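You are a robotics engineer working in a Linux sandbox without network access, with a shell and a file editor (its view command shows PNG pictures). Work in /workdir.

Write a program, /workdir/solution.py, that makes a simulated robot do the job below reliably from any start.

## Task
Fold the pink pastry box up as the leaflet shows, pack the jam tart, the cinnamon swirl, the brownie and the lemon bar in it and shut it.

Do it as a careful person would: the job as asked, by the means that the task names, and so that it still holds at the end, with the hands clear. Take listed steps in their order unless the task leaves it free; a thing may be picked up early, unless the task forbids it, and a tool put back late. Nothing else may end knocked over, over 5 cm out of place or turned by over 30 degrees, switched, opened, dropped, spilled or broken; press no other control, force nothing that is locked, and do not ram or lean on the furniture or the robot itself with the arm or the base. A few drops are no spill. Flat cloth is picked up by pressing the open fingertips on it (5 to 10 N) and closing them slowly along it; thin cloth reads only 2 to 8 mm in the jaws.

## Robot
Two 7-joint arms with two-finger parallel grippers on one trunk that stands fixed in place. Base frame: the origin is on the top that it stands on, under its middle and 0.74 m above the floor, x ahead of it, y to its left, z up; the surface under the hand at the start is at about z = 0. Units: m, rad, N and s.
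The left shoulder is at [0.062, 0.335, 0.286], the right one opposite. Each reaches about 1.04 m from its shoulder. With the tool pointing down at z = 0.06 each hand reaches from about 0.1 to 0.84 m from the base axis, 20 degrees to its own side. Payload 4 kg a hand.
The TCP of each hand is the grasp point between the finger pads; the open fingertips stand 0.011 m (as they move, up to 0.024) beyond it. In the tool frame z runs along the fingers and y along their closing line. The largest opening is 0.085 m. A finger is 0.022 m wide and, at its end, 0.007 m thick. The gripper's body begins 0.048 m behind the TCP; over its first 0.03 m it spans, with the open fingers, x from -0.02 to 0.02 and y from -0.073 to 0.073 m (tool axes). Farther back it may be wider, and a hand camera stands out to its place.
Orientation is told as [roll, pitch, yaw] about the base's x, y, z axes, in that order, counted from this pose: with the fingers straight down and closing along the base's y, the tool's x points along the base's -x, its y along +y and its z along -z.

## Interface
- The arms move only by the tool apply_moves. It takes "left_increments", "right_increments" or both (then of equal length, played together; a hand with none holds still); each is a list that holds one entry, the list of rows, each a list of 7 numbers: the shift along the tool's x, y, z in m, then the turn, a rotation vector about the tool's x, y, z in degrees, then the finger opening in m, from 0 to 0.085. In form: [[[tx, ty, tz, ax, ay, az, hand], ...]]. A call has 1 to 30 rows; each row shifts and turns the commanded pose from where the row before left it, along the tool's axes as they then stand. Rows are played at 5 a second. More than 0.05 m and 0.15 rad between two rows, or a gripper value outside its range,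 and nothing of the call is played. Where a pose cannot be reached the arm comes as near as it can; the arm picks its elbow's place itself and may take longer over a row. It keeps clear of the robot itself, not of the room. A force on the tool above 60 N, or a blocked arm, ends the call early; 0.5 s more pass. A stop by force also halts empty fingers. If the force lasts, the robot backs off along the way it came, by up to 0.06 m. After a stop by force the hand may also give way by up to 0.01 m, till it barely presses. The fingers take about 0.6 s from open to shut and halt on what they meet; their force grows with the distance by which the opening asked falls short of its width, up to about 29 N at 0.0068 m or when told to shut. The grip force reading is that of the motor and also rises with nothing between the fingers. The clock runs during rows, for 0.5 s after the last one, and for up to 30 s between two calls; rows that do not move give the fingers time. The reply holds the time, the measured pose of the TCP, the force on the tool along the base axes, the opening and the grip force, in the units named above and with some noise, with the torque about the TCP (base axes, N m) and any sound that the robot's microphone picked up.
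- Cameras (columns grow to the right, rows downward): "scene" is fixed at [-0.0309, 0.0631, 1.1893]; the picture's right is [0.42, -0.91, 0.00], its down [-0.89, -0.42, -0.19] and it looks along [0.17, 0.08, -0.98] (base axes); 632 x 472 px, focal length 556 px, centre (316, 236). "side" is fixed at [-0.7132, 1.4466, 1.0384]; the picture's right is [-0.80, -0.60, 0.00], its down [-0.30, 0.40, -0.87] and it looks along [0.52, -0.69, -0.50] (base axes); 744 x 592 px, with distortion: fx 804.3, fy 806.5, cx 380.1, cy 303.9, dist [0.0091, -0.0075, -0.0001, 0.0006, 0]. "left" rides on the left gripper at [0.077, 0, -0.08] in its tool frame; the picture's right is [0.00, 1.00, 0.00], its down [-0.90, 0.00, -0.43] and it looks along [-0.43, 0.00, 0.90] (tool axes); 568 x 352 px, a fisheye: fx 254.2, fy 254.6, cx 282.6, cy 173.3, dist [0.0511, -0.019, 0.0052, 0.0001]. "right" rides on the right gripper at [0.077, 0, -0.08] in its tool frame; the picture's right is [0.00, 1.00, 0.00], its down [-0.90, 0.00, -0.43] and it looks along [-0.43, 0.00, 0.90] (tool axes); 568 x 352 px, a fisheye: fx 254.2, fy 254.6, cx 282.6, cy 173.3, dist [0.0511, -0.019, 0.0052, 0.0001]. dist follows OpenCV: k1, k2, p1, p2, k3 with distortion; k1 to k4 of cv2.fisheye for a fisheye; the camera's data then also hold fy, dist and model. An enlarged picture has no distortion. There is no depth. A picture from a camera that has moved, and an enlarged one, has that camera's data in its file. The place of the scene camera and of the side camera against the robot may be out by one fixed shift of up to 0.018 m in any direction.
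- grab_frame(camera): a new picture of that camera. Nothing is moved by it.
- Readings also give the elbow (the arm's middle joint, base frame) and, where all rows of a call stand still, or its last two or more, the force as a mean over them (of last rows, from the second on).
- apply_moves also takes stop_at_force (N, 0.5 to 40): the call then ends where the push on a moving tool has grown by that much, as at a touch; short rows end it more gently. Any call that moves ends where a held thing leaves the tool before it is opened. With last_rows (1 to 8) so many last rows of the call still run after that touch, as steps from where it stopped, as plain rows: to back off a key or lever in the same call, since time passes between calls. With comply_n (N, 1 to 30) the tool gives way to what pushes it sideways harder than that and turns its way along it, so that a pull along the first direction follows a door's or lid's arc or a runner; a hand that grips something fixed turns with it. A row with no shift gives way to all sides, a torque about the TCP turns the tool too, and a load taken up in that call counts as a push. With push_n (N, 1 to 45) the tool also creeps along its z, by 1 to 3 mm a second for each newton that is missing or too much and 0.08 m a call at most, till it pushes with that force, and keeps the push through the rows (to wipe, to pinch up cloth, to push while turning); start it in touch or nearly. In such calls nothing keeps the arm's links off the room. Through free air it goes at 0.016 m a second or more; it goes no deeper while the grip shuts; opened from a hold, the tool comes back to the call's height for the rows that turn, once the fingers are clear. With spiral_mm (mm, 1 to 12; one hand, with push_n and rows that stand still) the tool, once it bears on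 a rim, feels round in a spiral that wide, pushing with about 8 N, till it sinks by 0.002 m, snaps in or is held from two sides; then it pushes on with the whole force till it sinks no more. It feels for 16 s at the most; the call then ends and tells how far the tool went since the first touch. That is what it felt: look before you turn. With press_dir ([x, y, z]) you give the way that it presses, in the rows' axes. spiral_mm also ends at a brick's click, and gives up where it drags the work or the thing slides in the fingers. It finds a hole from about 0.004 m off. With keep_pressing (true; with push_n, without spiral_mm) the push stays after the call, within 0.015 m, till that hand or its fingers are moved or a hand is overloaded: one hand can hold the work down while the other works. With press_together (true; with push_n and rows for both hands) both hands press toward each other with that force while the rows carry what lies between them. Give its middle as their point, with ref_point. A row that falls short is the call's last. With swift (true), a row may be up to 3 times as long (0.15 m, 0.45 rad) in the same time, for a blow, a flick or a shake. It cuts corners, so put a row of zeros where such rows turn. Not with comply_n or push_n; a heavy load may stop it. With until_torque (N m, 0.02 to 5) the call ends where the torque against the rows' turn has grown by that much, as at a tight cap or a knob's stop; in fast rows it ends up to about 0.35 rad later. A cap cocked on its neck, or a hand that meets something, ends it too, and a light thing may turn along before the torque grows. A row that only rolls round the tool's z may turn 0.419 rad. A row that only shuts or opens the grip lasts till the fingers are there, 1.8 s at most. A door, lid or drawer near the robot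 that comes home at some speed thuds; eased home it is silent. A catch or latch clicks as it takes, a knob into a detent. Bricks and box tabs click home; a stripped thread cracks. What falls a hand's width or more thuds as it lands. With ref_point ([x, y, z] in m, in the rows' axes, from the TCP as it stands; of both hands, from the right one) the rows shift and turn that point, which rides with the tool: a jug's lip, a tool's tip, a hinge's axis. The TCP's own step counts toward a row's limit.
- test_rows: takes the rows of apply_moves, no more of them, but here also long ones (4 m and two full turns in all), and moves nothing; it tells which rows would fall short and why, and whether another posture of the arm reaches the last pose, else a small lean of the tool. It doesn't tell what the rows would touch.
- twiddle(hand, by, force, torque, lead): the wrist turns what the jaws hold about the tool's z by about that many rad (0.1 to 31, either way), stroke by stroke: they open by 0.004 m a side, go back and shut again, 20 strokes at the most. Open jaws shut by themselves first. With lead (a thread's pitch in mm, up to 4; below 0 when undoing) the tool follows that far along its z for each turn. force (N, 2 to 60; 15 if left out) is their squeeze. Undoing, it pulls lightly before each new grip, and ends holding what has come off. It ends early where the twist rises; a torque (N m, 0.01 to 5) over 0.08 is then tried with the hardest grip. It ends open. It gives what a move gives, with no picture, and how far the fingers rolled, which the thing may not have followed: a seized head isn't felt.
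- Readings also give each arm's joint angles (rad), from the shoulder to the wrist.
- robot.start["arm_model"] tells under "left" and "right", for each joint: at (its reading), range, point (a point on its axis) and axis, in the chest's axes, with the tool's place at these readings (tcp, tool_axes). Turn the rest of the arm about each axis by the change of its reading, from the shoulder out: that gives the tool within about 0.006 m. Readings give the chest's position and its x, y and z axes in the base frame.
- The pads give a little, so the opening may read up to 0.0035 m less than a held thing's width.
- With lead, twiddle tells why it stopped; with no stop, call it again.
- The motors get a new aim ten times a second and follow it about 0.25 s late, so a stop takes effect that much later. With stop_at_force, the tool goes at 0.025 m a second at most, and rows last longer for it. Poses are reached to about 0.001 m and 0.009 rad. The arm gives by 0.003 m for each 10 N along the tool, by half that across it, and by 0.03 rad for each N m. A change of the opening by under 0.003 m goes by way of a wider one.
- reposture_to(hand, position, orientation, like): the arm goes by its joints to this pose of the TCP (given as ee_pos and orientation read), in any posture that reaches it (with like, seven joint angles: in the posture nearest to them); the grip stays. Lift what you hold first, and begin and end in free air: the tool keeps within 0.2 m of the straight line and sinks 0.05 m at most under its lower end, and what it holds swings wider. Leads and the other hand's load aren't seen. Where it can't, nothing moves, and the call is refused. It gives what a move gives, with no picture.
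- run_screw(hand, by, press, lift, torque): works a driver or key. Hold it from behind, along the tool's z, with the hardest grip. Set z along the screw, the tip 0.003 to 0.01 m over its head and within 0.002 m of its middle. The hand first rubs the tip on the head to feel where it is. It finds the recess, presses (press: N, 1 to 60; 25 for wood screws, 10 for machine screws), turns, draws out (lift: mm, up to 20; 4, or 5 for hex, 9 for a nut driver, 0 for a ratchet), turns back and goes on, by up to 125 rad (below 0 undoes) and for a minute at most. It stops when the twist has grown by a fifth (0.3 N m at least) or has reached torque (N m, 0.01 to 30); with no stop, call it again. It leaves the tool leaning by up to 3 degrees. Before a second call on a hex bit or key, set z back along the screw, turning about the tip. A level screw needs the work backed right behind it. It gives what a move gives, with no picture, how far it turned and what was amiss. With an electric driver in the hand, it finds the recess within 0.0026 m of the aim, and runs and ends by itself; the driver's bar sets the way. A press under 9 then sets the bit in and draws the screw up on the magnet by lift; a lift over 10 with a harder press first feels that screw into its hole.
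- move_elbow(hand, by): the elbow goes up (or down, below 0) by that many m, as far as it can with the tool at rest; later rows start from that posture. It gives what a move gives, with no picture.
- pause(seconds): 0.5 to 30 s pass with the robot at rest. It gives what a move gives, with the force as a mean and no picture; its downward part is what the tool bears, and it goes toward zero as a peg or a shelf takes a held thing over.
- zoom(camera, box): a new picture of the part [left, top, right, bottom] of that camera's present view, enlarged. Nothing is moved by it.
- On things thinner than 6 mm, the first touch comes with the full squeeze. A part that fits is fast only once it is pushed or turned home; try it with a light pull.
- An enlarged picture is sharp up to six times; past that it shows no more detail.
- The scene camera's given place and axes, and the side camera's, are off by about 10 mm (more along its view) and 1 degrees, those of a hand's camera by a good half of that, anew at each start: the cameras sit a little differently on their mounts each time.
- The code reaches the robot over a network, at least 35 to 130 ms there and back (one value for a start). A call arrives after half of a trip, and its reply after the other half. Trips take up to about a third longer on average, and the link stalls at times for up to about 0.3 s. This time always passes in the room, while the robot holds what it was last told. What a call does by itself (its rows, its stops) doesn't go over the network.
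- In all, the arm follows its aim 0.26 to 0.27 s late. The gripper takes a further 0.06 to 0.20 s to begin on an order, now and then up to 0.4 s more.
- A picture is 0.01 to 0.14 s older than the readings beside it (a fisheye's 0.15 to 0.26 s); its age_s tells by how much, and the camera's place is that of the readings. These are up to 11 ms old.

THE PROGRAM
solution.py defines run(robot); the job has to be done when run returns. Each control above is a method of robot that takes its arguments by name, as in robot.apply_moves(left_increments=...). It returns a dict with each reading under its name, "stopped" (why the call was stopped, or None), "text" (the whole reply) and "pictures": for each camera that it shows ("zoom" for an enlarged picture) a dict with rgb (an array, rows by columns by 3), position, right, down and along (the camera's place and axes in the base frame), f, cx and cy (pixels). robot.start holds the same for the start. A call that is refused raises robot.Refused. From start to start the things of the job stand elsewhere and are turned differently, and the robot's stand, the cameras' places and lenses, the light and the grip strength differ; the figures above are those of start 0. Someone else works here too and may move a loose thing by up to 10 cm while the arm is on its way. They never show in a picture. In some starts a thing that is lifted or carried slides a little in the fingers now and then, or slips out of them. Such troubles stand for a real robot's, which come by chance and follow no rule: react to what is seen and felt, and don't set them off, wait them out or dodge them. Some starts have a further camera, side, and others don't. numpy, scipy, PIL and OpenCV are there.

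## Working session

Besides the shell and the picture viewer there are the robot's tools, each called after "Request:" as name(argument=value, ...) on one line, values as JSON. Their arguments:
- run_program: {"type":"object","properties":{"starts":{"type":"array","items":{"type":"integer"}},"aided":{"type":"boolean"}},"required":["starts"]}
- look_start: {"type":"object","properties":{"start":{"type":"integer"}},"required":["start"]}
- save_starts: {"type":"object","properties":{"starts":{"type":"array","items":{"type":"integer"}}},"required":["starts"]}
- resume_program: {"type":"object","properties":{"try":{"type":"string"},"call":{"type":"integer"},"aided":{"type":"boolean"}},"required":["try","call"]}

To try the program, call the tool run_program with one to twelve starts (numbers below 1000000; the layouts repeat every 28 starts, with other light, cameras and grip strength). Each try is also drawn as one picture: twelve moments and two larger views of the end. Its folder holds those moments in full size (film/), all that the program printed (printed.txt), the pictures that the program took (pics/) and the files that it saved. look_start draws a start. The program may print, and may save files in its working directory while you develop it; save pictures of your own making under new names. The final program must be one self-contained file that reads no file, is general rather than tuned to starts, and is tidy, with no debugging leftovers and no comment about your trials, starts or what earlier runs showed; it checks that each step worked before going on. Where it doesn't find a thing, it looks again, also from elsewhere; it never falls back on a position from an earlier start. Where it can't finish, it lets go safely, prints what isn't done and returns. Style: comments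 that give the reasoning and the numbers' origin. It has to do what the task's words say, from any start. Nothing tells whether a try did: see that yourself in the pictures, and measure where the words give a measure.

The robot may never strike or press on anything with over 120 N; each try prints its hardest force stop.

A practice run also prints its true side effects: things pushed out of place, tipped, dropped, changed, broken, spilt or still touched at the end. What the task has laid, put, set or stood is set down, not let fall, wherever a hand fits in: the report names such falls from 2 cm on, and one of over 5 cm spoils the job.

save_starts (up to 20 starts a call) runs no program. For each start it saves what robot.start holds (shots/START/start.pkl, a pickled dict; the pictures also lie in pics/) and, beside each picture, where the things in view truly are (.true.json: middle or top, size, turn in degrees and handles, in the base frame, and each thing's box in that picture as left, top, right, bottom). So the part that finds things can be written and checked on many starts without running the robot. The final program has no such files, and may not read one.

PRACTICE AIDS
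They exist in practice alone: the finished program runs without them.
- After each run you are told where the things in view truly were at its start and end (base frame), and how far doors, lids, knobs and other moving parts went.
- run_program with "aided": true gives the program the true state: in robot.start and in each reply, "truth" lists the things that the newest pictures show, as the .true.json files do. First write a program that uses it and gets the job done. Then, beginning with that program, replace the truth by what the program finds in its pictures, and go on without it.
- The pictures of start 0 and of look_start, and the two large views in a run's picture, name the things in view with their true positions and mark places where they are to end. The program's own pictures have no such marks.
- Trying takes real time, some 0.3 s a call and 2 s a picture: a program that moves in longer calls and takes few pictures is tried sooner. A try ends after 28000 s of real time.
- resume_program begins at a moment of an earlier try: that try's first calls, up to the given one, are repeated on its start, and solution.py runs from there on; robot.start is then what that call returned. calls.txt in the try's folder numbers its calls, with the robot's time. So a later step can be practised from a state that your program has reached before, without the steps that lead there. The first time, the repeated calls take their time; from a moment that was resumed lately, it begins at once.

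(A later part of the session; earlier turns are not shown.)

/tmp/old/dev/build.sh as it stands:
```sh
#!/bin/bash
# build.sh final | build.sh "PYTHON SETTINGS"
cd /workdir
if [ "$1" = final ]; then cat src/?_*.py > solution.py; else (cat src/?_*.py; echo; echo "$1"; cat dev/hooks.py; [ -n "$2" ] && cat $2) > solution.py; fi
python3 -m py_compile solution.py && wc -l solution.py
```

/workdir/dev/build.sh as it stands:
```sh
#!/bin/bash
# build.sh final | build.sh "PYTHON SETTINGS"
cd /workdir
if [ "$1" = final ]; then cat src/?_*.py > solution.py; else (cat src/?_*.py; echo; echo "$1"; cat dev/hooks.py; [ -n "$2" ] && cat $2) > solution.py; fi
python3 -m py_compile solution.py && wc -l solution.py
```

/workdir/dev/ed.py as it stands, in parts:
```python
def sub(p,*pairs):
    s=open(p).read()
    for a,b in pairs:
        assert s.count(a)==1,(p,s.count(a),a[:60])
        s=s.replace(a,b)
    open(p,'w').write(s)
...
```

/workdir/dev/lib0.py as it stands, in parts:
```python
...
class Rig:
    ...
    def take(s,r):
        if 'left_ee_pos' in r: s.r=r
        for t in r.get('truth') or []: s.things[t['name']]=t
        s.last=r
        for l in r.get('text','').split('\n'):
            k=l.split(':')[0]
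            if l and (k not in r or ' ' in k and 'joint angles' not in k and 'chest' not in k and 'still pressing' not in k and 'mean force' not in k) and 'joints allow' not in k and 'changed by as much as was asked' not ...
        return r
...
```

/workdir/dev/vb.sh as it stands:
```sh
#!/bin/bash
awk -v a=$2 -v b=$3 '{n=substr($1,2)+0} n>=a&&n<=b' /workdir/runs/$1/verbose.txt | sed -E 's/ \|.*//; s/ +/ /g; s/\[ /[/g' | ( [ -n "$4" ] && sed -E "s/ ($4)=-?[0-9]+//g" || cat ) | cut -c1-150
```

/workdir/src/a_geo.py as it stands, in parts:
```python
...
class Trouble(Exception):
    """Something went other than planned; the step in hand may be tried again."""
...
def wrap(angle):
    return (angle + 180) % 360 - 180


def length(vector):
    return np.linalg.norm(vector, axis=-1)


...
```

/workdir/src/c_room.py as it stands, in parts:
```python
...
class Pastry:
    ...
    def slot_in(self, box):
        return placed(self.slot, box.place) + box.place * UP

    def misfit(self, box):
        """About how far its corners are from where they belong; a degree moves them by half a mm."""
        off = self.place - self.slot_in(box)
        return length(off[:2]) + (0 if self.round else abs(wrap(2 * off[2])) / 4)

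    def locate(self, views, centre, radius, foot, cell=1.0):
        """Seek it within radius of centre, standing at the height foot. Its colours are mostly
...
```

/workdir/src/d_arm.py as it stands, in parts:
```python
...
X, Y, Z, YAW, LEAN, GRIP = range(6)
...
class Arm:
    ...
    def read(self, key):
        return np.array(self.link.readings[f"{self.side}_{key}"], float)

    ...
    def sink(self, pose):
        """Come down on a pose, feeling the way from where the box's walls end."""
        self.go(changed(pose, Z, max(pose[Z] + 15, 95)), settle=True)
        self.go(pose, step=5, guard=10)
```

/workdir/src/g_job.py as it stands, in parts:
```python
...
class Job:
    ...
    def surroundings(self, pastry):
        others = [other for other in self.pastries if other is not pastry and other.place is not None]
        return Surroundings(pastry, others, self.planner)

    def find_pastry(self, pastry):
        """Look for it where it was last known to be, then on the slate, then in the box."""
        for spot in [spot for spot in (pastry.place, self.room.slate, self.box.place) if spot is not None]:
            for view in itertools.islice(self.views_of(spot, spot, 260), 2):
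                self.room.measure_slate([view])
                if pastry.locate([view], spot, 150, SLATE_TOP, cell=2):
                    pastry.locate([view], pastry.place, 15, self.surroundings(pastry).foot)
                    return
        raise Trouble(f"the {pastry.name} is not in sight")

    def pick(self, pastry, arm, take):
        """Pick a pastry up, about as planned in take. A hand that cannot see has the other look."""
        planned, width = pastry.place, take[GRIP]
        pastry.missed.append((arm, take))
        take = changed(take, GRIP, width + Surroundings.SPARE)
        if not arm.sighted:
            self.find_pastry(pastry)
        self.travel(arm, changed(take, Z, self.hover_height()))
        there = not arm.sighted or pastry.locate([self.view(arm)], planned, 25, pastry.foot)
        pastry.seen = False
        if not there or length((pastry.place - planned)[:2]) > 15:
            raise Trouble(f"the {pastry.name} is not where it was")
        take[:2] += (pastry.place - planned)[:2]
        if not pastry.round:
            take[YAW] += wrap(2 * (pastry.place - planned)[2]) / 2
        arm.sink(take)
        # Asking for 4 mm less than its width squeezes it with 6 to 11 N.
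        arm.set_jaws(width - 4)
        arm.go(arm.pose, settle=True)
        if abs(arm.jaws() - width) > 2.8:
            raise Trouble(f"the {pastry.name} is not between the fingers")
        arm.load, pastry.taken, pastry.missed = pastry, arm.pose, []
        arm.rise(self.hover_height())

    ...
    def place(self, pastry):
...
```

```bash
cd /workdir; dev/vb.sh 064_start248 306 340 | cut -c1-200; grep -n "class RaiseBack" -B2 -A75 src/f_folds.py | head -130; sed -n 1,110p src/f_folds.py
```

```text
#308 725 sink r [-0.6 1.1 71.5] F [-0.5 -0.9 -0.3] g 0.3/19 
#309 728 sink r [-0.8 -1. 8. ] F [-0.1 -0.4 -0.8] g 0.3/20 
#310 730 pin r [-0.4 -0.8 3.5] F [-2.8 -1.9 21.8] g 0.3/14 
#314 732 sink l [1.6 260.4 75.3] F [0.5 0.3 -0.4] g 59.9/0 
#315 736 sink l [0.9 259.9 3.8] F [-0.2 -0.3 0.1] g 59.9/0 
#316 738 move l [1.3 248.3 16.6] F [0.1 -1.4 0.5] g 2.1/18 L=2 Fl=88 STOP
#317 739 let_go l [1.4 249.3 16.8] F [0.5 1.1 0.9] g 21.9/0 L=2 Fl=73 
#318 740 rise l [2.3 249.4 126.8] F [-0. -0.4 0.5] g 21.9/0 L=2 Fl=73 
#319 742 rise r [-1.5 0.2 127.1] F [0.7 -0.4 1.3] g 0.3/19 L=2 Fl=47 
#320 744 travel l [-76.1 128.7 155.4] F [-0.1 0.4 -0.7] g 21.9/0 
#322 752 travel r [41. 0.5 355.3] F [0. -0.1 -0.3] g 0.3/19 Fl=47 
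#324 760 travel r [0.3 -0.6 126.7] F [-0.4 0.2 0.3] g 0.3/20 
#325 762 travel l [1.9 260.9 131.5] F [0.2 -0.6 -0.5] g 59.8/0 
#328 764 sink r [-1.6 0.5 72.1] F [0.2 0.7 -0.2] g 0.3/20 
#329 767 sink r [0.1 -1.3 8.9] F [-0.4 0.4 -0.1] g 0.3/19 
#330 769 pin r [0.2 -0.6 3.4] F [-2.2 -1.8 21.2] g 0.3/14 
#334 770 sink l [0.2 259. 76. ] F [0.6 0.6 -0.4] g 59.8/0 
#335 774 sink l [2.5 258.9 5.8] F [0.1 -0.5 0.7] g 59.8/0 
#336 776 move l [2. 248.2 21.4] F [-1.7 0.6 0.1] g 1.9/18 L=2 Fl=87 
#337 777 perform l [2. 248.2 21.2] F [1.3 1.6 1. ] g 1.9/18 
#338 779 perform l [1.7 240.8 67.4] F [1.6 -5.4 -1.4] g 1.9/18 L=6 Fl=70 
#339 781 perform l [1.7 222.2 108.9] F [-0.6 -4.2 -2.3] g 1.9/18 L=6 Fl=56 
#340 782 perform l [1.6 192.2 145.1] F [1.8 -2.7 -3.9] g 1.9/18 L=6 Fl=42 
261-
262-
263:class RaiseBack(Fold):
264-    """Take the raised flap between the fingers and swing lid and back wall up as one, pulling
265-    outward so that the crease between them stays straight. That crease must stay stiff until
266-    the end, or the lid folds instead of lifting the wall. The lid is then laid back, for its
267-    wings are folded lying and the box is packed from above."""
268-
269-    RADIUS = 181   # from the back crease to the flap's
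270-    # The pull comes to lift the tray about its front edge. The holder stands half as far from
271-    # that edge, so its push outweighs the pull twice over.
272-    PULL, HOLD_FORCE = 4.5, 20
273-
274-    def __init__(self, holds, top, end, flap):
275-        self.top, self.end, self.swung = top, end, False
276-        arc = [(67, 44) + self.RADIUS * heading(a) for a in (top / 3, 2 * top / 3, top, top / 2, end)]
277-        way = [(260, 24, 60), (256, 30, 40), (249, 42, 12), (248.5, 44, 0)] + [(v, z, 0) for v, z in arc]
278-        paths = [np.array([(0, v, z, face, 0, grip) for v, z, grip in way], float) for face in (0, 180)]
279-        # No part of the holder may be where the lid comes to stand.
280-        holds = [hold for hold in holds if (hand_balls(hold)[..., 1] + RADII[HAND]).max() < 58]
281-        super().__init__(holds, paths, {"back wall": 15, "flap": flap}, 0, (0, 130))
282-
283-    def perform(self, job, holder, worker, path):
284-        job.descend(worker, path[0])
285-        job.move(worker, path[1:4], step=3)
286-        worker.set_jaws(0)
287-        if not 0.9 < worker.jaws() < 5:
288-            raise Trouble("the flap is not between the fingers")
289-        out = np.append(heading(90 + job.box.place[2]), 0)
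290-        for first in range(0, self.top, 15):
291-            job.swing(worker, out, self.RADIUS, first, first + 15, self.PULL, 8, first + 7.5)
292-        job.link.wait(6 if self.end else 3)
293-        self.swung = worker.jaws() > 0.9
294-        for first in range(self.top, self.end, -15):
295-            job.swing(worker, out, self.RADIUS, first, first - 15, self.PULL, 8, first - 7.5)
296-        worker.set_jaws(40)
297-
298-    def done(self, job):
299-        return self.swung
300-
301-
302-class LiftLid(RaiseBack):
303-    """To shut the lid, a finger must get under its end. If a fallen pastry has pressed it to the
304-    table, the back wall is bent up once more, but only halfway, which spares the flap's fold."""
305-
306-    PULL = 2.5   # the holder has to stand on the front wall now, where it bears less
307-
308-    def __init__(self):
309-        super().__init__([np.array([Shut.at_front(-62, WALL + CARD)] * 2)], 45, 15, 62)
310-
311-    def done(self, job):
312-        return job.box.angle("back wall") + 0.7 * job.box.angle("lid") > 9
313-
314-
315-class Shut(Fold):
316-    """The worker gets behind the lid and swings it up and over, while the holder stands on the
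317-    front wall. The holder then bends the flap in past that wall, and the lid is pressed home.
318-    The flap, sprung outward, keeps it shut by rubbing on the wall."""
319-
320-    HOLD_FORCE, REHEARSED = 12, 9
321-    # Angles of back wall and lid, how far below the lid's end the finger is, and its lean.
322-    RISE = [(16, 4, 38, 15), (24, 6, 32, 15), (35, 8, 26, 15), (48, 10, 22, 15), (62, 10, 24, 15),
323-            (76, 10, 30, 15), (88, 10, 37, 14)]
324-
325-    def __init__(self):
326-        rise = [(67, 0) + WALL * heading(wall) + 127 * heading(wall + lid) - below * heading(90 - lean)
327-                for wall, lid, below, lean in self.RISE]
328-        self.rise = [front_edge((0, 268, 12), -90, 12), front_edge((0, 244, 12), -90, 15)]
329-        self.rise += [front_edge((0, *spot), -90, way[3]) for spot, way in zip(rise, self.RISE)]
330-        path = np.array(self.rise + [self.on_lid(45, 90), self.on_lid(62, 50), self.on_lid(95, 60)])
331-        hold = np.array([self.at_front(-62, WALL + CARD)] * len(self.rise) + [self.at_front(-105, 66)])
332-        super().__init__([hold], [path], {"lid": 92, "back wall": 88, "flap": 87}, 85, (0, -40))
333-
334-    @staticmethod
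335-    def at_front(v, z):
336-        return front_edge((0, v, z), 90, 12)
337-
338-    @staticmethod


# ---------------------------------------------------------------------------- the folds

def peak_for(rest):
    """Card springs back: bent to an angle for some seconds, it rests at 0.65 of it less 8.5."""
    return (rest + 8.5) / 0.65


def holds_at(*spots):
    """Ways to stand a fingertip on one of the spots of the card."""
    return [fingertip((*spot, CARD + FINGER_HALF_WIDTH * abs(heading(lean)[1])), face, lean)[None]
            for spot in spots for lean in (0, 12, -12, 22, -22) for face in range(0, 360, 45)]


class Fold:
    """A job for two hands, told in the box frame. The holder's fingertip pins the box as one of
    holds has it, in line with the worker's push, or the blank would spin. Each of paths is one
    way for the worker. result has the angles to expect; the first is checked against least,
    by a camera above the spot vantage, from where the panel stands out against the table."""

    HOLD_FORCE = 15   # with friction of 0.4 to 0.5 on both faces, this bears the worker's 5 N twice over
    REHEARSED = 30    # so many poses of the path are tested beforehand, with the holder in place

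    def __init__(self, holds, paths, result, least, vantage):
        self.holds, self.paths, self.result, self.least, self.vantage = holds, paths, result, least, vantage
        self.panel = next(iter(result))
        # Pressing the lid to the table rears the tray up, by the back wall's angle.
        self.pins_lid = holds[0][0, Y] > PANELS["lid"][1][0][1]

    def options(self, job):
        """Both hands hover, the holder sinks, the worker sinks, works and rises, the holder rises.
        Holds are left out in which the hand would touch the worker or a wall that stands."""
        angles, height = job.box.angles, job.hover_height()
        walls = border_points((0, 0, 0), changed(angles, [INDEX["back wall"], INDEX["lid"]], 0))
        walls = walls[walls[:, 2] > 20]
        angles[INDEX[self.panel]] = max(angles[INDEX[self.panel]], 25)
        angles[INDEX["base"]] = self.pins_lid * angles[INDEX["back wall"]]
        for path in self.paths:
            first, last = changed(path[[0, -1]], Z, height)
            work, holds = np.array([first, first, *path, last, last]), []
            few = np.r_[0, 1, np.linspace(2, len(path) + 1, 9).round().astype(int), -2, -1]
            for hold in self.holds:
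                run = hold[np.minimum(np.arange(-2, len(work) - 2).clip(0), len(hold) - 1)]
                run[[0, -1], Z] = height
                balls = hand_balls(run)
                to_walls = (length(balls[1, :, None] - walls) - RADII[HAND, None]).min(initial=np.inf)
                gap = min(gap_between(balls, hand_balls(work)).min(), to_walls if len(hold) == 1 else np.inf)
                if gap > 0:
                    holds.append((5 * max(0, 10 - gap) + 8 * max(0, abs(hold[0, LEAN]) - 12), run[few]))
            for arm in job.arms:
                yield Option(arm, work[few], holds, angles, 0, (self, path))

    def outcomes(self, box):
        """What may come of a try, in steps from the result back to how the box is now."""
        return [{name: angle + share * (box.angle(name) - angle) for name, angle in self.result.items()}
                for share in np.linspace(0, 1, 6)]

    def done(self, job):
        return job.box.angle(self.panel) >= self.least

    def try_harder(self, box):
        """Called when the fold has fallen short of least."""


class PushUp(Fold):
    """Lift a flat panel's edge by friction, then push the panel up and over with the shut fingers."""

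    GUARD = 14   # a crease takes 5 N at the most

    def __init__(self, holds, hinge, out, radius, result, least, dwell=8):
        self.hinge, self.out, self.radius, self.dwell = np.array(hinge, float), out, radius, dwell
        # From within, a panel that is half up has the outline of a flat one; so that is seen from without.
        half_up = len(result) == 1 and max(result.values()) < 55
        super().__init__(holds, [], result, least, self.hinge + (30 if half_up else -70) * heading(out))
        self.plan(peak_for(result[self.panel]))

    def at(self, away, height):
        return front_edge((*(self.hinge + away * heading(self.out)), height), self.out + 180)

    def plan(self, peak):
        self.peak, r = min(peak, 165), self.radius
        arc = [self.at(*(0.74 * r * heading(a) + (0, CARD / 2) + CARD / 2 * heading(a - 90)))
               for a in np.linspace(50, self.peak, 9)]
        # A level push would jam on an edge that is lifted so little, so the finger rises with it.
        ramp_up = [self.at(a * r, b * r) for a, b in ((0.97, 0.06), (0.83, 0.28), (0.66, 0.45))]
        self.set_strokes([self.at(r + 7, 3), *ramp_up, *arc], [*arc[-2:2:-1], self.at(r + 7, 0.7 * r)])

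    def set_strokes(self, *strokes):
        """The worker's path, in runs of poses; it dwells between them, for the crease to set."""
        path = np.vstack(strokes)
        self.paths, self.dwells = [path, flipped(path)], np.cumsum([len(stroke) for stroke in strokes[:-1]])

    def try_harder(self, box):
        if box.angle(self.panel) > 0.7 * self.least:
            self.plan(self.peak + (self.result[self.panel] - box.angle(self.panel)) / 0.65)

    def lying(self, box):
        # From 20 degrees on, the finger's path meets the edge well above the finger's end.
        return box.angle(self.panel) < 20

    def lift_edge(self, job, worker, start):
        """Stand beside the edge, press on it with 5 N and take it along an arc to 55 degrees,
        from where it springs back to about 25."""
        out = np.append(heading(self.out + job.box.place[2]), 0)
        worker.touch_down(0)
        edge = job.in_base(self.at(self.radius, 0))
        for _ in range(3):
            beyond = (worker.pose - edge)[:3] @ out
            if not worker.feel(-out * (beyond + 9), 5):
```

```bash
cd /workdir; cat > /tmp/e.py <<'EOF'
exec(open('/workdir/dev/ed.py').read())
sub('src/c_room.py',
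('''    def misfit(self, box):
        """About how far its corners are from where they belong; a degree moves them by half a mm."""
        off = self.place - self.slot_in(box)
        return length(off[:2]) + (0 if self.round else abs(wrap(2 * off[2])) / 4)
''','''    def offset(self, place):
        """How it is shifted and turned from a place. Half a turn makes no difference."""
        off = self.place - place
        return off[:2], 0 if self.round else wrap(2 * off[2]) / 2

    def misfit(self, box):
        """About how far its corners are from where they belong; a degree moves them by half a mm."""
        shift, turn = self.offset(self.slot_in(box))
        return length(shift) + abs(turn) / 2
'''))
sub('src/g_job.py',
('''        """Look for it where it was last known to be, then on the slate, then in the box."""
''','''        """Look for it where it was last known to be, then on the slate, then in the box. A shadow
        beside the card can pass for chocolate, so the search goes on unless a finer match agrees."""
        pastry.seen = False
'''),
('''                    pastry.locate([view], pastry.place, 15, self.surroundings(pastry).foot)
                    return
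        raise Trouble(f"the {pastry.name} is not in sight")
''','''                    if pastry.locate([view], pastry.place, 15, self.surroundings(pastry).foot):
                        return
        if not pastry.seen:
            raise Trouble(f"the {pastry.name} is not in sight")
'''),
('''        pastry.seen = False
        if not there or length((pastry.place - planned)[:2]) > 15:
            raise Trouble(f"the {pastry.name} is not where it was")
        take[:2] += (pastry.place - planned)[:2]
        if not pastry.round:
            take[YAW] += wrap(2 * (pastry.place - planned)[2]) / 2
        arm.sink(take)
''','''        pastry.seen, (shift, turn) = False, pastry.offset(planned)
        # Beyond that, the grasp may no longer have the room that it was planned with.
        if not there or length(shift) > 15 or abs(turn) > 20:
            raise Trouble(f"the {pastry.name} is not where it was")
        arm.sink(take + (*shift, 0, turn, 0, 0))
'''))
EOF
python3 /tmp/e.py; cat src/e_plan.py | sed -n 215,382p
```

```text
        here = self.box.place[None]
        stay = self.best_at(options, here, np.zeros(1), 0)
        if stay[0] < self.TRIP:
            return *stay[1:3], here
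        # The fine grid is slow to search, and is needed only for a narrow passage. At a pinch the
        # card may graze something, which it is too light and limp to harm.
        for spacing, margin in ((20, 10), (10, 2), (10, -8)):
            places, trip, before = self.box_routes(spacing, margin)
            trip += 2 * np.maximum(25 - self.clearance(places, self.box.angles, under_robot=False), 0).sum(1)
            # A new place must be roomier than the present one need be, for the box never lands just so.
            move = self.best_at(options, places, np.where(trip < stay[0], trip, np.inf), 6)
            if np.isfinite(min(stay[0], move[0])):
                break
        else:
            raise Trouble("there is no place on the table where the arms can do it")
        if stay[0] <= move[0]:
            return *stay[1:3], here
        route = places[way_to(move[3], before)]
        route[:, 2] = route[0, 2] + np.append(0, np.cumsum(wrap(np.diff(route[:, 2]))))
        return *move[1:3], route

    def leg(self, route):
        """The grip that takes the box farthest along a route: arm, poses of the hand, places."""
        def reach(grip):
            arm, pose = grip
            runs = arm.wound(in_base(self.from_above(pose)[:, None], route))
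            slack = arm.slack(runs, self.room).min(0)
            count = np.append((slack > 0).all(-1), False).argmin()
            return count, -strain(slack[:count], self.COMFORT).max(initial=0)

        arm, pose = max(self.grips(), key=reach)
        count = reach((arm, pose))[0]
        if count < 2:
            raise Trouble("no hand can take the box along its route")
        return arm, pose, route[:count]

    def stroke(self, route):
        """An arm and two poses that drag the flat blank along the start of a route. The finger
        pulls in line with the blank's middle, so as not to turn it."""
        here = route[0]
        shift = (route[min(len(route) - 1, 6)] - here)[:2]
        middle, across = border_points(here, self.box.angles)[CUT, :2].mean(0), heading(bearing(shift) + 90)
        options = []
        for arm, u, v, face in itertools.product(self.arms, (-50, 0, 50), range(-40, 221, 20), range(0, 360, 60)):
            pose = in_base(fingertip((u, v, CARD), face), here)
            # The finger slips on the card for about a fifth of its way.
            poses = arm.wound([pose, pose + np.append(1.2 * shift, np.zeros(4))])
            offline = abs((pose[:2] - middle) @ across) + abs(u) / 5
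            options.append((strain(arm.slack(poses, self.room).min(0), self.COMFORT) + offline, arm, poses))
        cost, arm, poses = min(options, key=lambda option: option[0])
        if np.isinf(cost):
            raise Trouble("no hand reaches the blank")
        return arm, poses

    def off_slate(self, points):
        """How far the nearest of the points is outside the slate's outline; below 0 inside."""
        return (abs(local(points[..., :2], self.room.slate)) - SLATE[2]).max(-1).min(-1)

    def shove(self, origin):
        """An arm and the poses that push the slate off the blank. Shut fingers stand on the card
        beside it and open, one toward its middle. It has to stay within 50 mm of origin."""
        slate, card = self.room.slate, border_points(self.box.place, self.box.angles)
        fingers, shifts, options = along_outline(rectangle(22, 18), 3)[0], np.arange(2, 41), []
        for contact in placed(np.vstack([SLATE, along_outline(SLATE, 15)[0]]), slate):
            aim = bearing(slate[:2] - contact)
            way, spots = heading(aim), contact - np.outer(shifts, heading(aim))
            clear = self.off_slate(spots[:, None] + turned(fingers, aim + 90)) > 4
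            freed = self.off_slate(card[:, :2] - shifts[:, None, None] * way) > 7
            spot, shift = spots[clear.argmax()], shifts[freed.argmax()]
            behind = np.c_[local(spot - np.outer([5, 25, 45], way), self.box.place), np.zeros(3)]
            on_card = np.any([piece.covers(behind, -1) for piece in PIECES], 0).all()
            if on_card and freed.any() and length(slate[:2] + shift * way - origin[:2]) < 42:
                for arm, face in itertools.product(self.arms, (aim - 90, aim + 90)):
                    grips = np.linspace(0, min(85, 2 * (shift + 5)), 7)
                    poses = arm.wound([fingertip((*spot, CARD), face, grip=grip) for grip in grips])
                    slack = arm.slack(poses, self.room, over_slate=True).min(0)
                    options.append((strain(slack, self.COMFORT) + 10 * shift + length(spot - contact), arm, poses))
        cost, arm, poses = min(options, key=lambda option: option[0], default=(np.inf, None, None))
        if np.isinf(cost):
            raise Trouble("there is no way to push the slate off the blank")
        return arm, poses


class Surroundings:
    """The heights of everything round a pastry, which tell how it lies and how to take it."""

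    SPARE = 16   # the fingers come down this much wider than the pastry, which is seen to 3 mm

    def __init__(self, pastry, others, planner):
        self.pastry, self.planner = pastry, planner
        grid, box = Map(pastry.place[:2] - 100, pastry.place[:2] + 100, 2.5), planner.box
        card = 0
        for piece, spin, shift in zip(PIECES, *panel_frames(box.place, box.angles)):
            corners, normal = piece.corners @ spin.T + shift, spin[:, 2]
            top = corners[:, 2].max()
            if abs(normal[2]) > 0.7:
                top = corners[0, 2] - (grid.xy - corners[0, :2]) @ normal[:2] / normal[2]
            card = np.maximum(card, (top + CARD / 2) * grid.drawn([corners]))
        heights = np.maximum(card, SLATE_TOP * grid.drawn([placed(SLATE, planner.room.slate)]))
        for other in others:
            footprint = grid.drawn([placed(other.outline, other.place)])
            heights = np.maximum(heights, (other.foot + PASTRY_HEIGHT) * footprint)
        depth = grid.distances(grid.drawn([placed(pastry.outline, pastry.place)]) > 0)
        # It lies flat if its middle is borne and nothing under it is higher, give or take the
        # 8 mm to which the slate's place is known.
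        middle = heights[depth < -10].min()
        self.flat = heights[depth < 8].max() < middle + 1 and not card[depth < 0].any()
        self.foot = middle if self.flat else heights[depth < 0].mean()
        self.posts = np.dstack([grid.xy, heights])[heights > self.foot + 9]

    def crowding(self, takes):
        """A cost for coming close to something, as the hand stands open round the pastry."""
        balls = hand_balls(takes + np.eye(6)[GRIP] * self.SPARE)[:, :, None]
        above = np.maximum(balls[..., 2] - self.posts[:, 2], 0)
        gaps = np.hypot(length(balls[..., :2] - self.posts[:, :2]), above) - RADII[HAND, None]
        return 30 * np.maximum(4 - gaps.min((1, 2), initial=np.inf), 0)

    def grasps(self, any_way=False):
        """The best grasp for each arm and lean: cost, arm and pose. A hand must lean to reach what
        lies close to the robot. To fit into the box, it leans by 14 degrees at most and its jaws
        close across the pastry's width."""
        pastry = self.pastry
        turns = np.arange(0, 360, 20 if pastry.round else 90 if any_way else 180)
        # The fingers' ends stop at half the pastry's height, and in any case above the slate's.
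        spot = (*pastry.place[:2], max(self.foot + PASTRY_HEIGHT / 2, SLATE_TOP + 3))
        for lean in range(-42, 43, 7) if any_way else range(-14, 15, 7):
            takes = np.array([fingertip(spot, pastry.place[2] + turn, lean, pastry.size[0 if turn % 180 else -1])
                              for turn in turns])
            crowding, runs = self.crowding(takes), self.planner.from_above(takes)
            for arm in self.planner.arms:
                slack = arm.slack(arm.wound(runs), self.planner.room, over_slate=True).min(1)
                costs = strain(slack, Planner.COMFORT) + crowding + 3 * abs(lean) + 150 * (not arm.sighted)
                for pose in [pose for hand, pose in pastry.missed if hand is arm]:
                    costs += 200 * (abs(wrap(takes[:, YAW] - pose[YAW])) < 30) * (abs(lean - pose[LEAN]) < 10)
                if np.isfinite(costs.min()):
                    yield costs.min(), arm, takes[costs.argmin()]

    def awkward(self):
        """Whether to move it into the open first: it lies tilted, or the grasps that would fit the
        box are much worse than others, as they are when they have failed."""
        fitting, best = (min((grasp[0] for grasp in self.grasps(any_way)), default=np.inf) for any_way in (False, True))
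        return not self.flat or fitting >= best + 150

    def into_slot(self):
        """The options for packing the pastry. The hand keeps its lean throughout."""
        slot = self.pastry.slot
        for cost, arm, take in self.grasps():
            for turn in ((0, 180) if take[LEAN] == 0 else (0,) if take[LEAN] > 0 else (180,)):
                put = fingertip((*slot[:2], CARD + PASTRY_HEIGHT / 2), slot[2] + turn, *take[LEAN:])
                yield Option(arm, self.planner.from_above(put), [(0, None)], self.planner.box.angles, cost, take)

    def into_the_open(self):
        """An arm and two poses that take the pastry to the nearest stretch of bare table. That must
        be half a hand's width ahead of the shoulders, which reach to x = 134, or it is awkward again."""
        room, box = self.planner.room, self.planner.box
        cost, arm, take = min(self.grasps(any_way=True), key=lambda grasp: grasp[0], default=(np.inf, None, None))
        if np.isinf(cost):
            raise Trouble(f"no hand can get at the {self.pastry.name}")
        spots = Map((170, -800), (800, 800), 20).xy.reshape(-1, 2)
        puts = fingertip((0, 0, PASTRY_HEIGHT / 2), *take[YAW:]) + np.c_[spots, np.zeros((len(spots), 4))]
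        # No point inside the box or its lid is more than 67 mm from their borders.
        gaps = [gap for _, gap in room.gaps(np.c_[spots, np.zeros(len(spots))])]
        gaps = np.min(gaps + [length(spots[:, None] - border_points(box.place, box.angles)[::3, :2]).min(1) - 15], 0)
        costs = strain(arm.slack(arm.wound(self.planner.from_above(puts)), room).min(1), Planner.COMFORT)
        costs += strain(gaps[:, None] - 55, 45) + length(spots - take[:2])
        if np.isinf(costs.min()):
            raise Trouble("there is no room on the table")
        return arm, take, puts[costs.argmin()]
```

```bash
cd /workdir; dev/build.sh final; awk 'length>120' solution.py; cp -r src dev/src_065; cp solution.py dev/solution_065.py; timeout 500 python3 dev/mock.py 16 27 2>&1 | tail -8
```

```text
2155 solution.py
--- 16 The box is folded, packed and shut.
    {'rows': 3100, 'calls': 348, 'pics': 102, 'moves': 10} 87s []
--- 27    rescue lemon bar [  15. -111.    2.] (array([  15., -113.,   37.,   92.,    7.,   54.]), array([ 230., -262.,   29.,   92.,    7.,   54.]))
The box is folded, packed and shut.
    {'rows': 2775, 'calls': 334, 'pics': 99, 'moves': 8} 54s []
```

Request:
run_program(starts=[268,262,279,261,276,254,253,273,275,252,256,270])

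```text
start 268: the program ran to its end; ended at 1302 s after 580 calls; force stops 0; side effects: none; picture: runs/065_start268/film.png
truly, at the start (base frame, m): pink pastry box middle [0.19, -0.099, 0.001], turned -123.0 degrees; jam tart middle [0.226, -0.501, 0.017], turned -123.0 degrees; pink pastry box inside top [0.191, -0.1, 0.002], turned -123.0 degrees; cinnamon swirl middle [0.184, -0.574, 0.017], turned -83.0 degrees; brownie middle [0.304, -0.553, 0.017], turned -115.0 degrees; lemon bar middle [0.261, -0.624, 0.017], turned 157.0 degrees; pink pastry box left lid wing middle [0.401, -0.121, 0.001], turned to 0.0 degrees (shut 90.0, open 0.0); pastry box leaflet middle [0.484, 0.184, 0.133], turned -83.0 degrees; serving slate middle [0.243, -0.562, 0.004], turned -123.0 degrees; pink pastry box left back ear middle [0.327, -0.061, 0.001], turned to 0.0 degrees (shut 90.0, open 0.0); pink pastry box lid flap middle [0.416, -0.249, 0.001], turned to 0.0 degrees (shut 90.0, open 0.0); pink pastry box lid middle [0.344, -0.201, 0.001], turned to 0.0 degrees (shut 90.0, open 0.0); pink pastry box back wall middle [0.269, -0.151, 0.001], turned to -0.0 degrees (shut 90.0, open 0.0); pink pastry box left side middle [0.249, -0.009, 0.001], turned to -0.0 degrees (shut 90.0, open 0.0); pink pastry box right lid wing middle [0.293, -0.285, 0.001], turned to 0.0 degrees (shut 90.0, open 0.0)
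truly, at the end (base frame, m): pink pastry box middle [0.197, -0.134, 0.001], turned -92.0 degrees; jam tart middle [0.222, -0.169, 0.011], turned 48.0 degrees; pink pastry box inside top [0.198, -0.134, 0.002], turned -92.0 degrees; cinnamon swirl middle [0.234, -0.11, 0.011], turned 165.0 degrees; brownie middle [0.187, -0.089, 0.011], turned 73.0 degrees; lemon bar middle [0.182, -0.146, 0.011], turned -107.0 degrees; pink pastry box wall top middle [0.132, -0.132, 0.055], turned to 88.9 degrees (shut 90.0, open 0.0); pink pastry box front wall middle [0.129, -0.131, 0.028], turned to 89.5 degrees (shut 90.0, open 0.0); pink pastry box inner wall middle [0.135, -0.132, 0.028], turned to 90.3 degrees (shut 90.0, open 0.0); pink pastry box lid middle [0.202, -0.134, 0.052], turned to 94.6 degrees (shut 90.0, open 0.0); pink pastry box lid flap middle [0.138, -0.132, 0.027], turned to 85.3 degrees (shut 90.0, open 0.0); pink pastry box left front ear middle [0.134, -0.08, 0.028], turned to 89.6 degrees (shut 90.0, open 0.0); pink pastry box right front ear middle [0.13, -0.183, 0.028], turned to 89.6 degrees (shut 90.0, open 0.0); pink pastry box back wall middle [0.265, -0.137, 0.028], turned to 87.9 degrees (shut 90.0, open 0.0); pink pastry box right back ear middle [0.259, -0.189, 0.028], turned to 89.5 degrees (shut 90.0, open 0.0); pink pastry box right lid wing middle [0.196, -0.212, 0.032], turned to 89.8 degrees (shut 90.0, open 0.0)
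truly, parts that move: pink pastry box left lid wing turns from 90 (shut) to 0 (open) degrees: 0 at the start, 0 to 151.9 on the way, 89.4 at the end; pink pastry box left back ear turns from 90 (shut) to 0 (open) degrees: 0 at the start, -12.7 to 150 on the way, 89.5 at the end; pink pastry box lid flap turns from 90 (shut) to 0 (open) degrees: 0 at the start, -2.3 to 117.5 on the way, 85.3 at the end; pink pastry box lid turns from 90 (shut) to 0 (open) degrees: 0 at the start, -0.7 to 94.6 on the way, 94.6 at the end; pink pastry box back wall turns from 90 (shut) to 0 (open) degrees: -0 at the start, -0.4 to 90.5 on the way, 87.9 at the end; pink pastry box left side turns from 90 (shut) to 0 (open) degrees: -0 at the start, -0 to 144 on the way, 89.8 at the end; pink pastry box right lid wing turns from 90 (shut) to 0 (open) degrees: 0 at the start, 0 to 152.2 on the way, 89.8 at the end; pink pastry box right back ear turns from 90 (shut) to 0 (open) degrees: 0 at the start, -16.4 to 151.6 on the way, 89.5 at the end
The box is folded, packed and shut.

start 262: the program ran to its end; ended at 1326 s after 616 calls; force stops 0; side effects: none; picture: runs/065_start262/film.png
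truly, at the start (base frame, m): pink pastry box middle [0.136, 0.159, 0.001], turned -127.0 degrees; jam tart middle [0.176, -0.207, 0.017], turned 88.0 degrees; pink pastry box inside top [0.137, 0.159, 0.002], turned -127.0 degrees; cinnamon swirl middle [0.175, -0.123, 0.017], turned 128.0 degrees; brownie middle [0.082, -0.201, 0.017], turned 96.0 degrees; lemon bar middle [0.084, -0.118, 0.017], turned 8.0 degrees; pink pastry box lid flap middle [0.352, -0.004, 0.001], turned to 0.0 degrees (shut 90.0, open 0.0); pink pastry box lid middle [0.283, 0.048, 0.001], turned to 0.0 degrees (shut 90.0, open 0.0); pink pastry box right lid wing middle [0.227, -0.032, 0.001], turned to 0.0 degrees (shut 90.0, open 0.0); pink pastry box left lid wing middle [0.345, 0.125, 0.001], turned to 0.0 degrees (shut 90.0, open 0.0); pink pastry box back wall middle [0.211, 0.103, 0.001], turned to -0.0 degrees (shut 90.0, open 0.0); pink pastry box right back ear middle [0.146, 0.017, 0.001], turned to 0.0 degrees (shut 90.0, open 0.0); pink pastry box left back ear middle [0.275, 0.189, 0.001], turned to 0.0 degrees (shut 90.0, open 0.0); serving slate middle [0.13, -0.163, 0.004], turned 88.0 degrees; pink pastry box right side middle [0.071, 0.073, 0.001], turned to -0.0 degrees (shut 90.0, open 0.0); pink pastry box left side middle [0.201, 0.246, 0.001], turned to -0.0 degrees (shut 90.0, open 0.0)
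truly, at the end (base frame, m): pink pastry box middle [0.418, 0.085, 0.001], turned -176.0 degrees; jam tart middle [0.386, 0.057, 0.011], turned 175.0 degrees; pink pastry box inside top [0.418, 0.084, 0.002], turned -176.0 degrees; cinnamon swirl middle [0.445, 0.053, 0.011], turned -127.0 degrees; brownie middle [0.458, 0.102, 0.011], turned 169.0 degrees; lemon bar middle [0.404, 0.1, 0.011], turned -10.0 degrees; pink pastry box wall top middle [0.413, 0.15, 0.055], turned to 88.5 degrees (shut 90.0, open 0.0); pink pastry box lid flap middle [0.414, 0.143, 0.031], turned to 87.2 degrees (shut 90.0, open 0.0); pink pastry box front wall middle [0.413, 0.152, 0.028], turned to 89.5 degrees (shut 90.0, open 0.0); pink pastry box inner wall middle [0.413, 0.147, 0.029], turned to 90.7 degrees (shut 90.0, open 0.0); pink pastry box lid middle [0.418, 0.079, 0.055], turned to 92.6 degrees (shut 90.0, open 0.0); pink pastry box right front ear middle [0.361, 0.146, 0.028], turned to 89.6 degrees (shut 90.0, open 0.0); pink pastry box right lid wing middle [0.34, 0.077, 0.034], turned to 88.5 degrees (shut 90.0, open 0.0); pink pastry box right side middle [0.337, 0.079, 0.028], turned to 89.7 degrees (shut 90.0, open 0.0); pink pastry box right back ear middle [0.371, 0.016, 0.028], turned to 89.5 degrees (shut 90.0, open 0.0); pink pastry box left lid wing middle [0.496, 0.088, 0.034], turned to 89.7 degrees (shut 90.0, open 0.0)
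truly, parts that move: pink pastry box lid flap turns from 90 (shut) to 0 (open) degrees: 0 at the start, -2 to 118 on the way, 87.2 at the end; pink pastry box lid turns from 90 (shut) to 0 (open) degrees: 0 at the start, -0.6 to 92.6 on the way, 92.6 at the end; pink pastry box right lid wing turns from 90 (shut) to 0 (open) degrees: 0 at the start, 0 to 150.6 on the way, 88.5 at the end; pink pastry box left lid wing turns from 90 (shut) to 0 (open) degrees: 0 at the start, 0 to 151.7 on the way, 89.7 at the end; pink pastry box back wall turns from 90 (shut) to 0 (open) degrees: -0 at the start, -0.4 to 90.5 on the way, 87.8 at the end; pink pastry box right back ear turns from 90 (shut) to 0 (open) degrees: 0 at the start, -9.9 to 152.6 on the way, 89.5 at the end; pink pastry box left back ear turns from 90 (shut) to 0 (open) degrees: 0 at the start, -21.3 to 150.5 on the way, 89.5 at the end; pink pastry box right side turns from 90 (shut) to 0 (open) degrees: -0 at the start, -0 to 142.6 on the way, 89.7 at the end
The box is folded, packed and shut.

start 279: the program ran to its end; ended at 1271 s after 583 calls; force stops 0; side effects: none; picture: runs/065_start279/film.png
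truly, at the start (base frame, m): pink pastry box middle [0.17, 0.166, 0.001], turned -131.0 degrees; jam tart middle [0.099, -0.208, 0.017], turned 82.0 degrees; pink pastry box inside top [0.171, 0.165, 0.002], turned -131.0 degrees; cinnamon swirl middle [0.106, -0.125, 0.017], turned 122.0 degrees; brownie middle [0.006, -0.193, 0.017], turned 90.0 degrees; lemon bar middle [0.015, -0.111, 0.017], turned 2.0 degrees; pink pastry box lid flap middle [0.375, -0.012, 0.001], turned to 0.0 degrees (shut 90.0, open 0.0); pink pastry box lid middle [0.31, 0.045, 0.001], turned to 0.0 degrees (shut 90.0, open 0.0); pink pastry box right lid wing middle [0.248, -0.032, 0.001], turned to 0.0 degrees (shut 90.0, open 0.0); pink pastry box left lid wing middle [0.377, 0.117, 0.001], turned to 0.0 degrees (shut 90.0, open 0.0); pink pastry box back wall middle [0.241, 0.104, 0.001], turned to -0.0 degrees (shut 90.0, open 0.0); pink pastry box right back ear middle [0.17, 0.023, 0.001], turned to 0.0 degrees (shut 90.0, open 0.0); pink pastry box left back ear middle [0.311, 0.186, 0.001], turned to 0.0 degrees (shut 90.0, open 0.0); pink pastry box right side middle [0.099, 0.084, 0.001], turned to -0.0 degrees (shut 90.0, open 0.0); pink pastry box left side middle [0.241, 0.247, 0.001], turned to -0.0 degrees (shut 90.0, open 0.0); serving slate middle [0.057, -0.16, 0.004], turned 82.0 degrees
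truly, at the end (base frame, m): pink pastry box middle [0.466, -0.013, 0.001], turned 173.0 degrees; jam tart middle [0.429, -0.035, 0.011], turned 99.0 degrees; pink pastry box inside top [0.465, -0.015, 0.002], turned 173.0 degrees; cinnamon swirl middle [0.487, -0.049, 0.011], turned -144.0 degrees; brownie middle [0.514, -0.005, 0.011], turned -22.0 degrees; lemon bar middle [0.453, 0.005, 0.011], turned -21.0 degrees; pink pastry box wall top middle [0.473, 0.051, 0.055], turned to 88.6 degrees (shut 90.0, open 0.0); pink pastry box front wall middle [0.473, 0.053, 0.028], turned to 89.5 degrees (shut 90.0, open 0.0); pink pastry box lid flap middle [0.472, 0.045, 0.031], turned to 87.1 degrees (shut 90.0, open 0.0); pink pastry box inner wall middle [0.473, 0.048, 0.029], turned to 90.7 degrees (shut 90.0, open 0.0); pink pastry box right front ear middle [0.422, 0.057, 0.028], turned to 89.6 degrees (shut 90.0, open 0.0); pink pastry box left front ear middle [0.525, 0.045, 0.028], turned to 89.6 degrees (shut 90.0, open 0.0); pink pastry box lid middle [0.465, -0.019, 0.054], turned to 92.7 degrees (shut 90.0, open 0.0); pink pastry box right side middle [0.385, -0.004, 0.028], turned to 89.7 degrees (shut 90.0, open 0.0); pink pastry box left lid wing middle [0.543, -0.025, 0.034], turned to 89.3 degrees (shut 90.0, open 0.0); pink pastry box right back ear middle [0.406, -0.072, 0.028], turned to 89.5 degrees (shut 90.0, open 0.0)
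truly, parts that move: pink pastry box lid flap turns from 90 (shut) to 0 (open) degrees: 0 at the start, -1.6 to 116.3 on the way, 87.1 at the end; pink pastry box lid turns from 90 (shut) to 0 (open) degrees: 0 at the start, -0.6 to 92.7 on the way, 92.7 at the end; pink pastry box right lid wing turns from 90 (shut) to 0 (open) degrees: 0 at the start, 0 to 148.7 on the way, 88.1 at the end; pink pastry box left lid wing turns from 90 (shut) to 0 (open) degrees: 0 at the start, 0 to 151.4 on the way, 89.3 at the end; pink pastry box back wall turns from 90 (shut) to 0 (open) degrees: -0 at the start, -0.3 to 90.5 on the way, 87.8 at the end; pink pastry box right back ear turns from 90 (shut) to 0 (open) degrees: 0 at the start, -10.4 to 151.5 on the way, 89.5 at the end; pink pastry box left back ear turns from 90 (shut) to 0 (open) degrees: 0 at the start, -14.7 to 153.7 on the way, 89.5 at the end; pink pastry box right side turns from 90 (shut) to 0 (open) degrees: -0 at the start, -0 to 142.9 on the way, 89.7 at the end
The box is folded, packed and shut.

start 261: the program ran to its end; ended at 1452 s after 692 calls; force stops 0; side effects: none; picture: runs/065_start261/film.png
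truly, at the start (base frame, m): pink pastry box middle [0.163, 0.117, 0.001], turned -107.0 degrees; jam tart middle [0.219, -0.152, 0.017], turned 82.0 degrees; pink pastry box inside top [0.164, 0.117, 0.002], turned -107.0 degrees; cinnamon swirl middle [0.227, -0.068, 0.019], turned 122.0 degrees; brownie middle [0.127, -0.137, 0.018], turned 90.0 degrees; lemon bar middle [0.136, -0.055, 0.019], turned 2.0 degrees; pink pastry box left lid wing middle [0.372, 0.156, 0.001], turned to 0.0 degrees (shut 90.0, open 0.0); pink pastry box lid flap middle [0.422, 0.038, 0.001], turned to -0.0 degrees (shut 90.0, open 0.0); pink pastry box lid middle [0.34, 0.063, 0.001], turned to 0.0 degrees (shut 90.0, open 0.0); pink pastry box left back ear middle [0.284, 0.193, 0.001], turned to 0.0 degrees (shut 90.0, open 0.0); pink pastry box right lid wing middle [0.314, -0.032, 0.001], turned to -0.0 degrees (shut 90.0, open 0.0); pink pastry box back wall middle [0.253, 0.09, 0.001], turned to 0.0 degrees (shut 90.0, open 0.0); serving slate middle [0.178, -0.104, 0.005], turned 82.0 degrees; pink pastry box left side middle [0.195, 0.221, 0.001], turned to -0.0 degrees (shut 90.0, open 0.0); pink pastry box right back ear middle [0.221, -0.013, 0.001], turned to 0.0 degrees (shut 90.0, open 0.0)
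truly, at the end (base frame, m): pink pastry box middle [0.319, 0.239, 0.001], turned -168.0 degrees; jam tart middle [0.265, 0.03, 0.022], turned 106.0 degrees; pink pastry box inside top [0.319, 0.238, 0.002], turned -168.0 degrees; cinnamon swirl middle [0.351, 0.208, 0.011], turned -26.0 degrees; brownie middle [0.355, 0.26, 0.011], turned 177.0 degrees; lemon bar middle [0.302, 0.249, 0.011], turned -3.0 degrees; pink pastry box wall top middle [0.306, 0.303, 0.055], turned to 90.1 degrees (shut 90.0, open 0.0); pink pastry box right back ear middle [0.281, 0.166, 0.028], turned to 92.2 degrees (shut 90.0, open 0.0); pink pastry box right side middle [0.24, 0.222, 0.028], turned to 89.4 degrees (shut 90.0, open 0.0); pink pastry box right lid wing middle [0.279, 0.047, 0.05], turned to 88.6 degrees (shut 90.0, open 0.0); pink pastry box right front ear middle [0.255, 0.292, 0.028], turned to 89.6 degrees (shut 90.0, open 0.0); pink pastry box inner wall middle [0.307, 0.3, 0.028], turned to 89.2 degrees (shut 90.0, open 0.0); pink pastry box front wall middle [0.305, 0.305, 0.028], turned to 89.5 degrees (shut 90.0, open 0.0); pink pastry box left back ear middle [0.383, 0.185, 0.028], turned to 88.6 degrees (shut 90.0, open 0.0); pink pastry box lid flap middle [0.369, -0.003, 0.067], turned to 65.6 degrees (shut 90.0, open 0.0); pink pastry box back wall middle [0.338, 0.147, 0.008], turned to 14.2 degrees (shut 90.0, open 0.0)
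truly, parts that move: pink pastry box left lid wing turns from 90 (shut) to 0 (open) degrees: 0 at the start, 0 to 149.3 on the way, 84.7 at the end; pink pastry box lid flap turns from 90 (shut) to 0 (open) degrees: -0 at the start, -2.4 to 113.5 on the way, 65.6 at the end; pink pastry box lid turns from 90 (shut) to 0 (open) degrees: 0 at the start, -0.7 to 7.4 on the way, -0.6 at the end; pink pastry box left back ear turns from 90 (shut) to 0 (open) degrees: 0 at the start, -14.2 to 150.9 on the way, 88.6 at the end; pink pastry box right lid wing turns from 90 (shut) to 0 (open) degrees: -0 at the start, -0.1 to 150.5 on the way, 88.6 at the end; pink pastry box back wall turns from 90 (shut) to 0 (open) degrees: 0 at the start, -0.1 to 87.1 on the way, 14.2 at the end; pink pastry box left side turns from 90 (shut) to 0 (open) degrees: -0 at the start, -0 to 144.8 on the way, 89.9 at the end; pink pastry box right back ear turns from 90 (shut) to 0 (open) degrees: 0 at the start, -15.7 to 156.4 on the way, 92.2 at the end
While trying to free the blank: the slate still lies on the blank.
While trying to pack the pastries: the pastry has slipped out of the left hand.
While trying to pack the pastries: the pastry has slipped out of the left hand.
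While trying to pack the pastries: the jam tart is not in sight.
While trying to pack the pastries: the jam tart is not in sight.
While trying to pack the pastries: the jam tart is not in sight.
While trying to pack the pastries: the jam tart is not in sight.
While trying to pack the pastries: the jam tart is not in sight.
Not done: pack the pastries; get under the lid; shut the lid.

start 276: the program ran to its end; ended at 1265 s after 558 calls; force stops 0; side effects: none; picture: runs/065_start276/film.png
truly, at the start (base frame, m): pink pastry box middle [0.306, -0.23, 0.001], turned -84.0 degrees; jam tart middle [0.229, -0.588, 0.017], turned 118.0 degrees; pink pastry box inside top [0.308, -0.23, 0.002], turned -84.0 degrees; cinnamon swirl middle [0.186, -0.516, 0.017], turned 158.0 degrees; brownie middle [0.145, -0.631, 0.017], turned 126.0 degrees; lemon bar middle [0.104, -0.559, 0.017], turned 38.0 degrees; pink pastry box left lid wing middle [0.483, -0.113, 0.001], turned to 0.0 degrees (shut 90.0, open 0.0); pink pastry box left back ear middle [0.388, -0.113, 0.001], turned to 0.0 degrees (shut 90.0, open 0.0); pink pastry box lid middle [0.49, -0.211, 0.001], turned to 0.0 degrees (shut 90.0, open 0.0); pink pastry box back wall middle [0.4, -0.22, 0.001], turned to -0.0 degrees (shut 90.0, open 0.0); pink pastry box left side middle [0.295, -0.123, 0.001], turned to -0.0 degrees (shut 90.0, open 0.0); pink pastry box lid flap middle [0.576, -0.202, 0.001], turned to 0.0 degrees (shut 90.0, open 0.0); serving slate middle [0.167, -0.574, 0.004], turned 118.0 degrees; pink pastry box right lid wing middle [0.504, -0.308, 0.001], turned to 0.0 degrees (shut 90.0, open 0.0); pink pastry box right back ear middle [0.411, -0.327, 0.001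], turned to 0.0 degrees (shut 90.0, open 0.0); pink pastry box left front ear middle [0.202, -0.133, 0.001], turned to -0.0 degrees (shut 90.0, open 0.0)
truly, at the end (base frame, m): pink pastry box middle [0.2, -0.116, 0.001], turned -83.0 degrees; jam tart middle [0.235, -0.147, 0.011], turned -104.0 degrees; pink pastry box inside top [0.201, -0.116, 0.002], turned -83.0 degrees; cinnamon swirl middle [0.234, -0.086, 0.011], turned 55.0 degrees; brownie middle [0.181, -0.076, 0.011], turned -99.0 degrees; lemon bar middle [0.186, -0.133, 0.011], turned -99.0 degrees; pink pastry box wall top middle [0.135, -0.124, 0.055], turned to 90.2 degrees (shut 90.0, open 0.0); pink pastry box front wall middle [0.133, -0.125, 0.028], turned to 89.5 degrees (shut 90.0, open 0.0); pink pastry box lid flap middle [0.141, -0.123, 0.031], turned to 87.1 degrees (shut 90.0, open 0.0); pink pastry box lid middle [0.205, -0.115, 0.054], turned to 92.8 degrees (shut 90.0, open 0.0); pink pastry box inner wall middle [0.138, -0.124, 0.028], turned to 89.1 degrees (shut 90.0, open 0.0); pink pastry box left front ear middle [0.129, -0.073, 0.028], turned to 89.6 degrees (shut 90.0, open 0.0); pink pastry box right front ear middle [0.142, -0.176, 0.028], turned to 89.6 degrees (shut 90.0, open 0.0); pink pastry box right lid wing middle [0.212, -0.193, 0.034], turned to 89.1 degrees (shut 90.0, open 0.0); pink pastry box right back ear middle [0.271, -0.16, 0.028], turned to 89.5 degrees (shut 90.0, open 0.0); pink pastry box back wall middle [0.267, -0.108, 0.028], turned to 87.8 degrees (shut 90.0, open 0.0)
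truly, parts that move: pink pastry box left lid wing turns from 90 (shut) to 0 (open) degrees: 0 at the start, 0 to 149.8 on the way, 88.4 at the end; pink pastry box left back ear turns from 90 (shut) to 0 (open) degrees: 0 at the start, -18.9 to 153.5 on the way, 89.5 at the end; pink pastry box lid turns from 90 (shut) to 0 (open) degrees: 0 at the start, -0.7 to 93.1 on the way, 92.8 at the end; pink pastry box back wall turns from 90 (shut) to 0 (open) degrees: -0 at the start, -0.3 to 90.5 on the way, 87.8 at the end; pink pastry box left side turns from 90 (shut) to 0 (open) degrees: -0 at the start, -0 to 146 on the way, 89.5 at the end; pink pastry box lid flap turns from 90 (shut) to 0 (open) degrees: 0 at the start, -1.8 to 122.6 on the way, 87.1 at the end; pink pastry box right lid wing turns from 90 (shut) to 0 (open) degrees: 0 at the start, 0 to 150.8 on the way, 89.1 at the end; pink pastry box right back ear turns from 90 (shut) to 0 (open) degrees: 0 at the start, -22.9 to 150.8 on the way, 89.5 at the end
While trying to pack the pastries: the brownie is not where it was.
The box is folded, packed and shut.

start 254: the program ran to its end; ended at 1348 s after 575 calls; force stops 0; side effects: none; picture: runs/065_start254/film.png
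truly, at the start (base frame, m): pink pastry box middle [0.302, -0.317, 0.001], turned -97.0 degrees; jam tart middle [0.162, -0.609, 0.017], turned -85.0 degrees; pink pastry box inside top [0.303, -0.317, 0.002], turned -97.0 degrees; cinnamon swirl middle [0.174, -0.692, 0.017], turned -45.0 degrees; brownie middle [0.256, -0.602, 0.017], turned -77.0 degrees; lemon bar middle [0.266, -0.684, 0.017], turned -165.0 degrees; pink pastry box left back ear middle [0.407, -0.221, 0.001], turned to 0.0 degrees (shut 90.0, open 0.0); pink pastry box left lid wing middle [0.5, -0.242, 0.001], turned to 0.0 degrees (shut 90.0, open 0.0); pastry box leaflet middle [0.472, 0.173, 0.133], turned -88.0 degrees; pink pastry box left side middle [0.315, -0.21, 0.001], turned to -0.0 degrees (shut 90.0, open 0.0); serving slate middle [0.214, -0.646, 0.004], turned -85.0 degrees; pink pastry box back wall middle [0.395, -0.328, 0.001], turned to -0.0 degrees (shut 90.0, open 0.0); pink pastry box lid middle [0.485, -0.339, 0.001], turned to 0.0 degrees (shut 90.0, open 0.0); pink pastry box left front ear middle [0.221, -0.199, 0.001], turned to -0.0 degrees (shut 90.0, open 0.0); pink pastry box lid flap middle [0.571, -0.349, 0.001], turned to 0.0 degrees (shut 90.0, open 0.0); pink pastry box front wall middle [0.208, -0.306, 0.001], turned to -0.0 degrees (shut 90.0, open 0.0)
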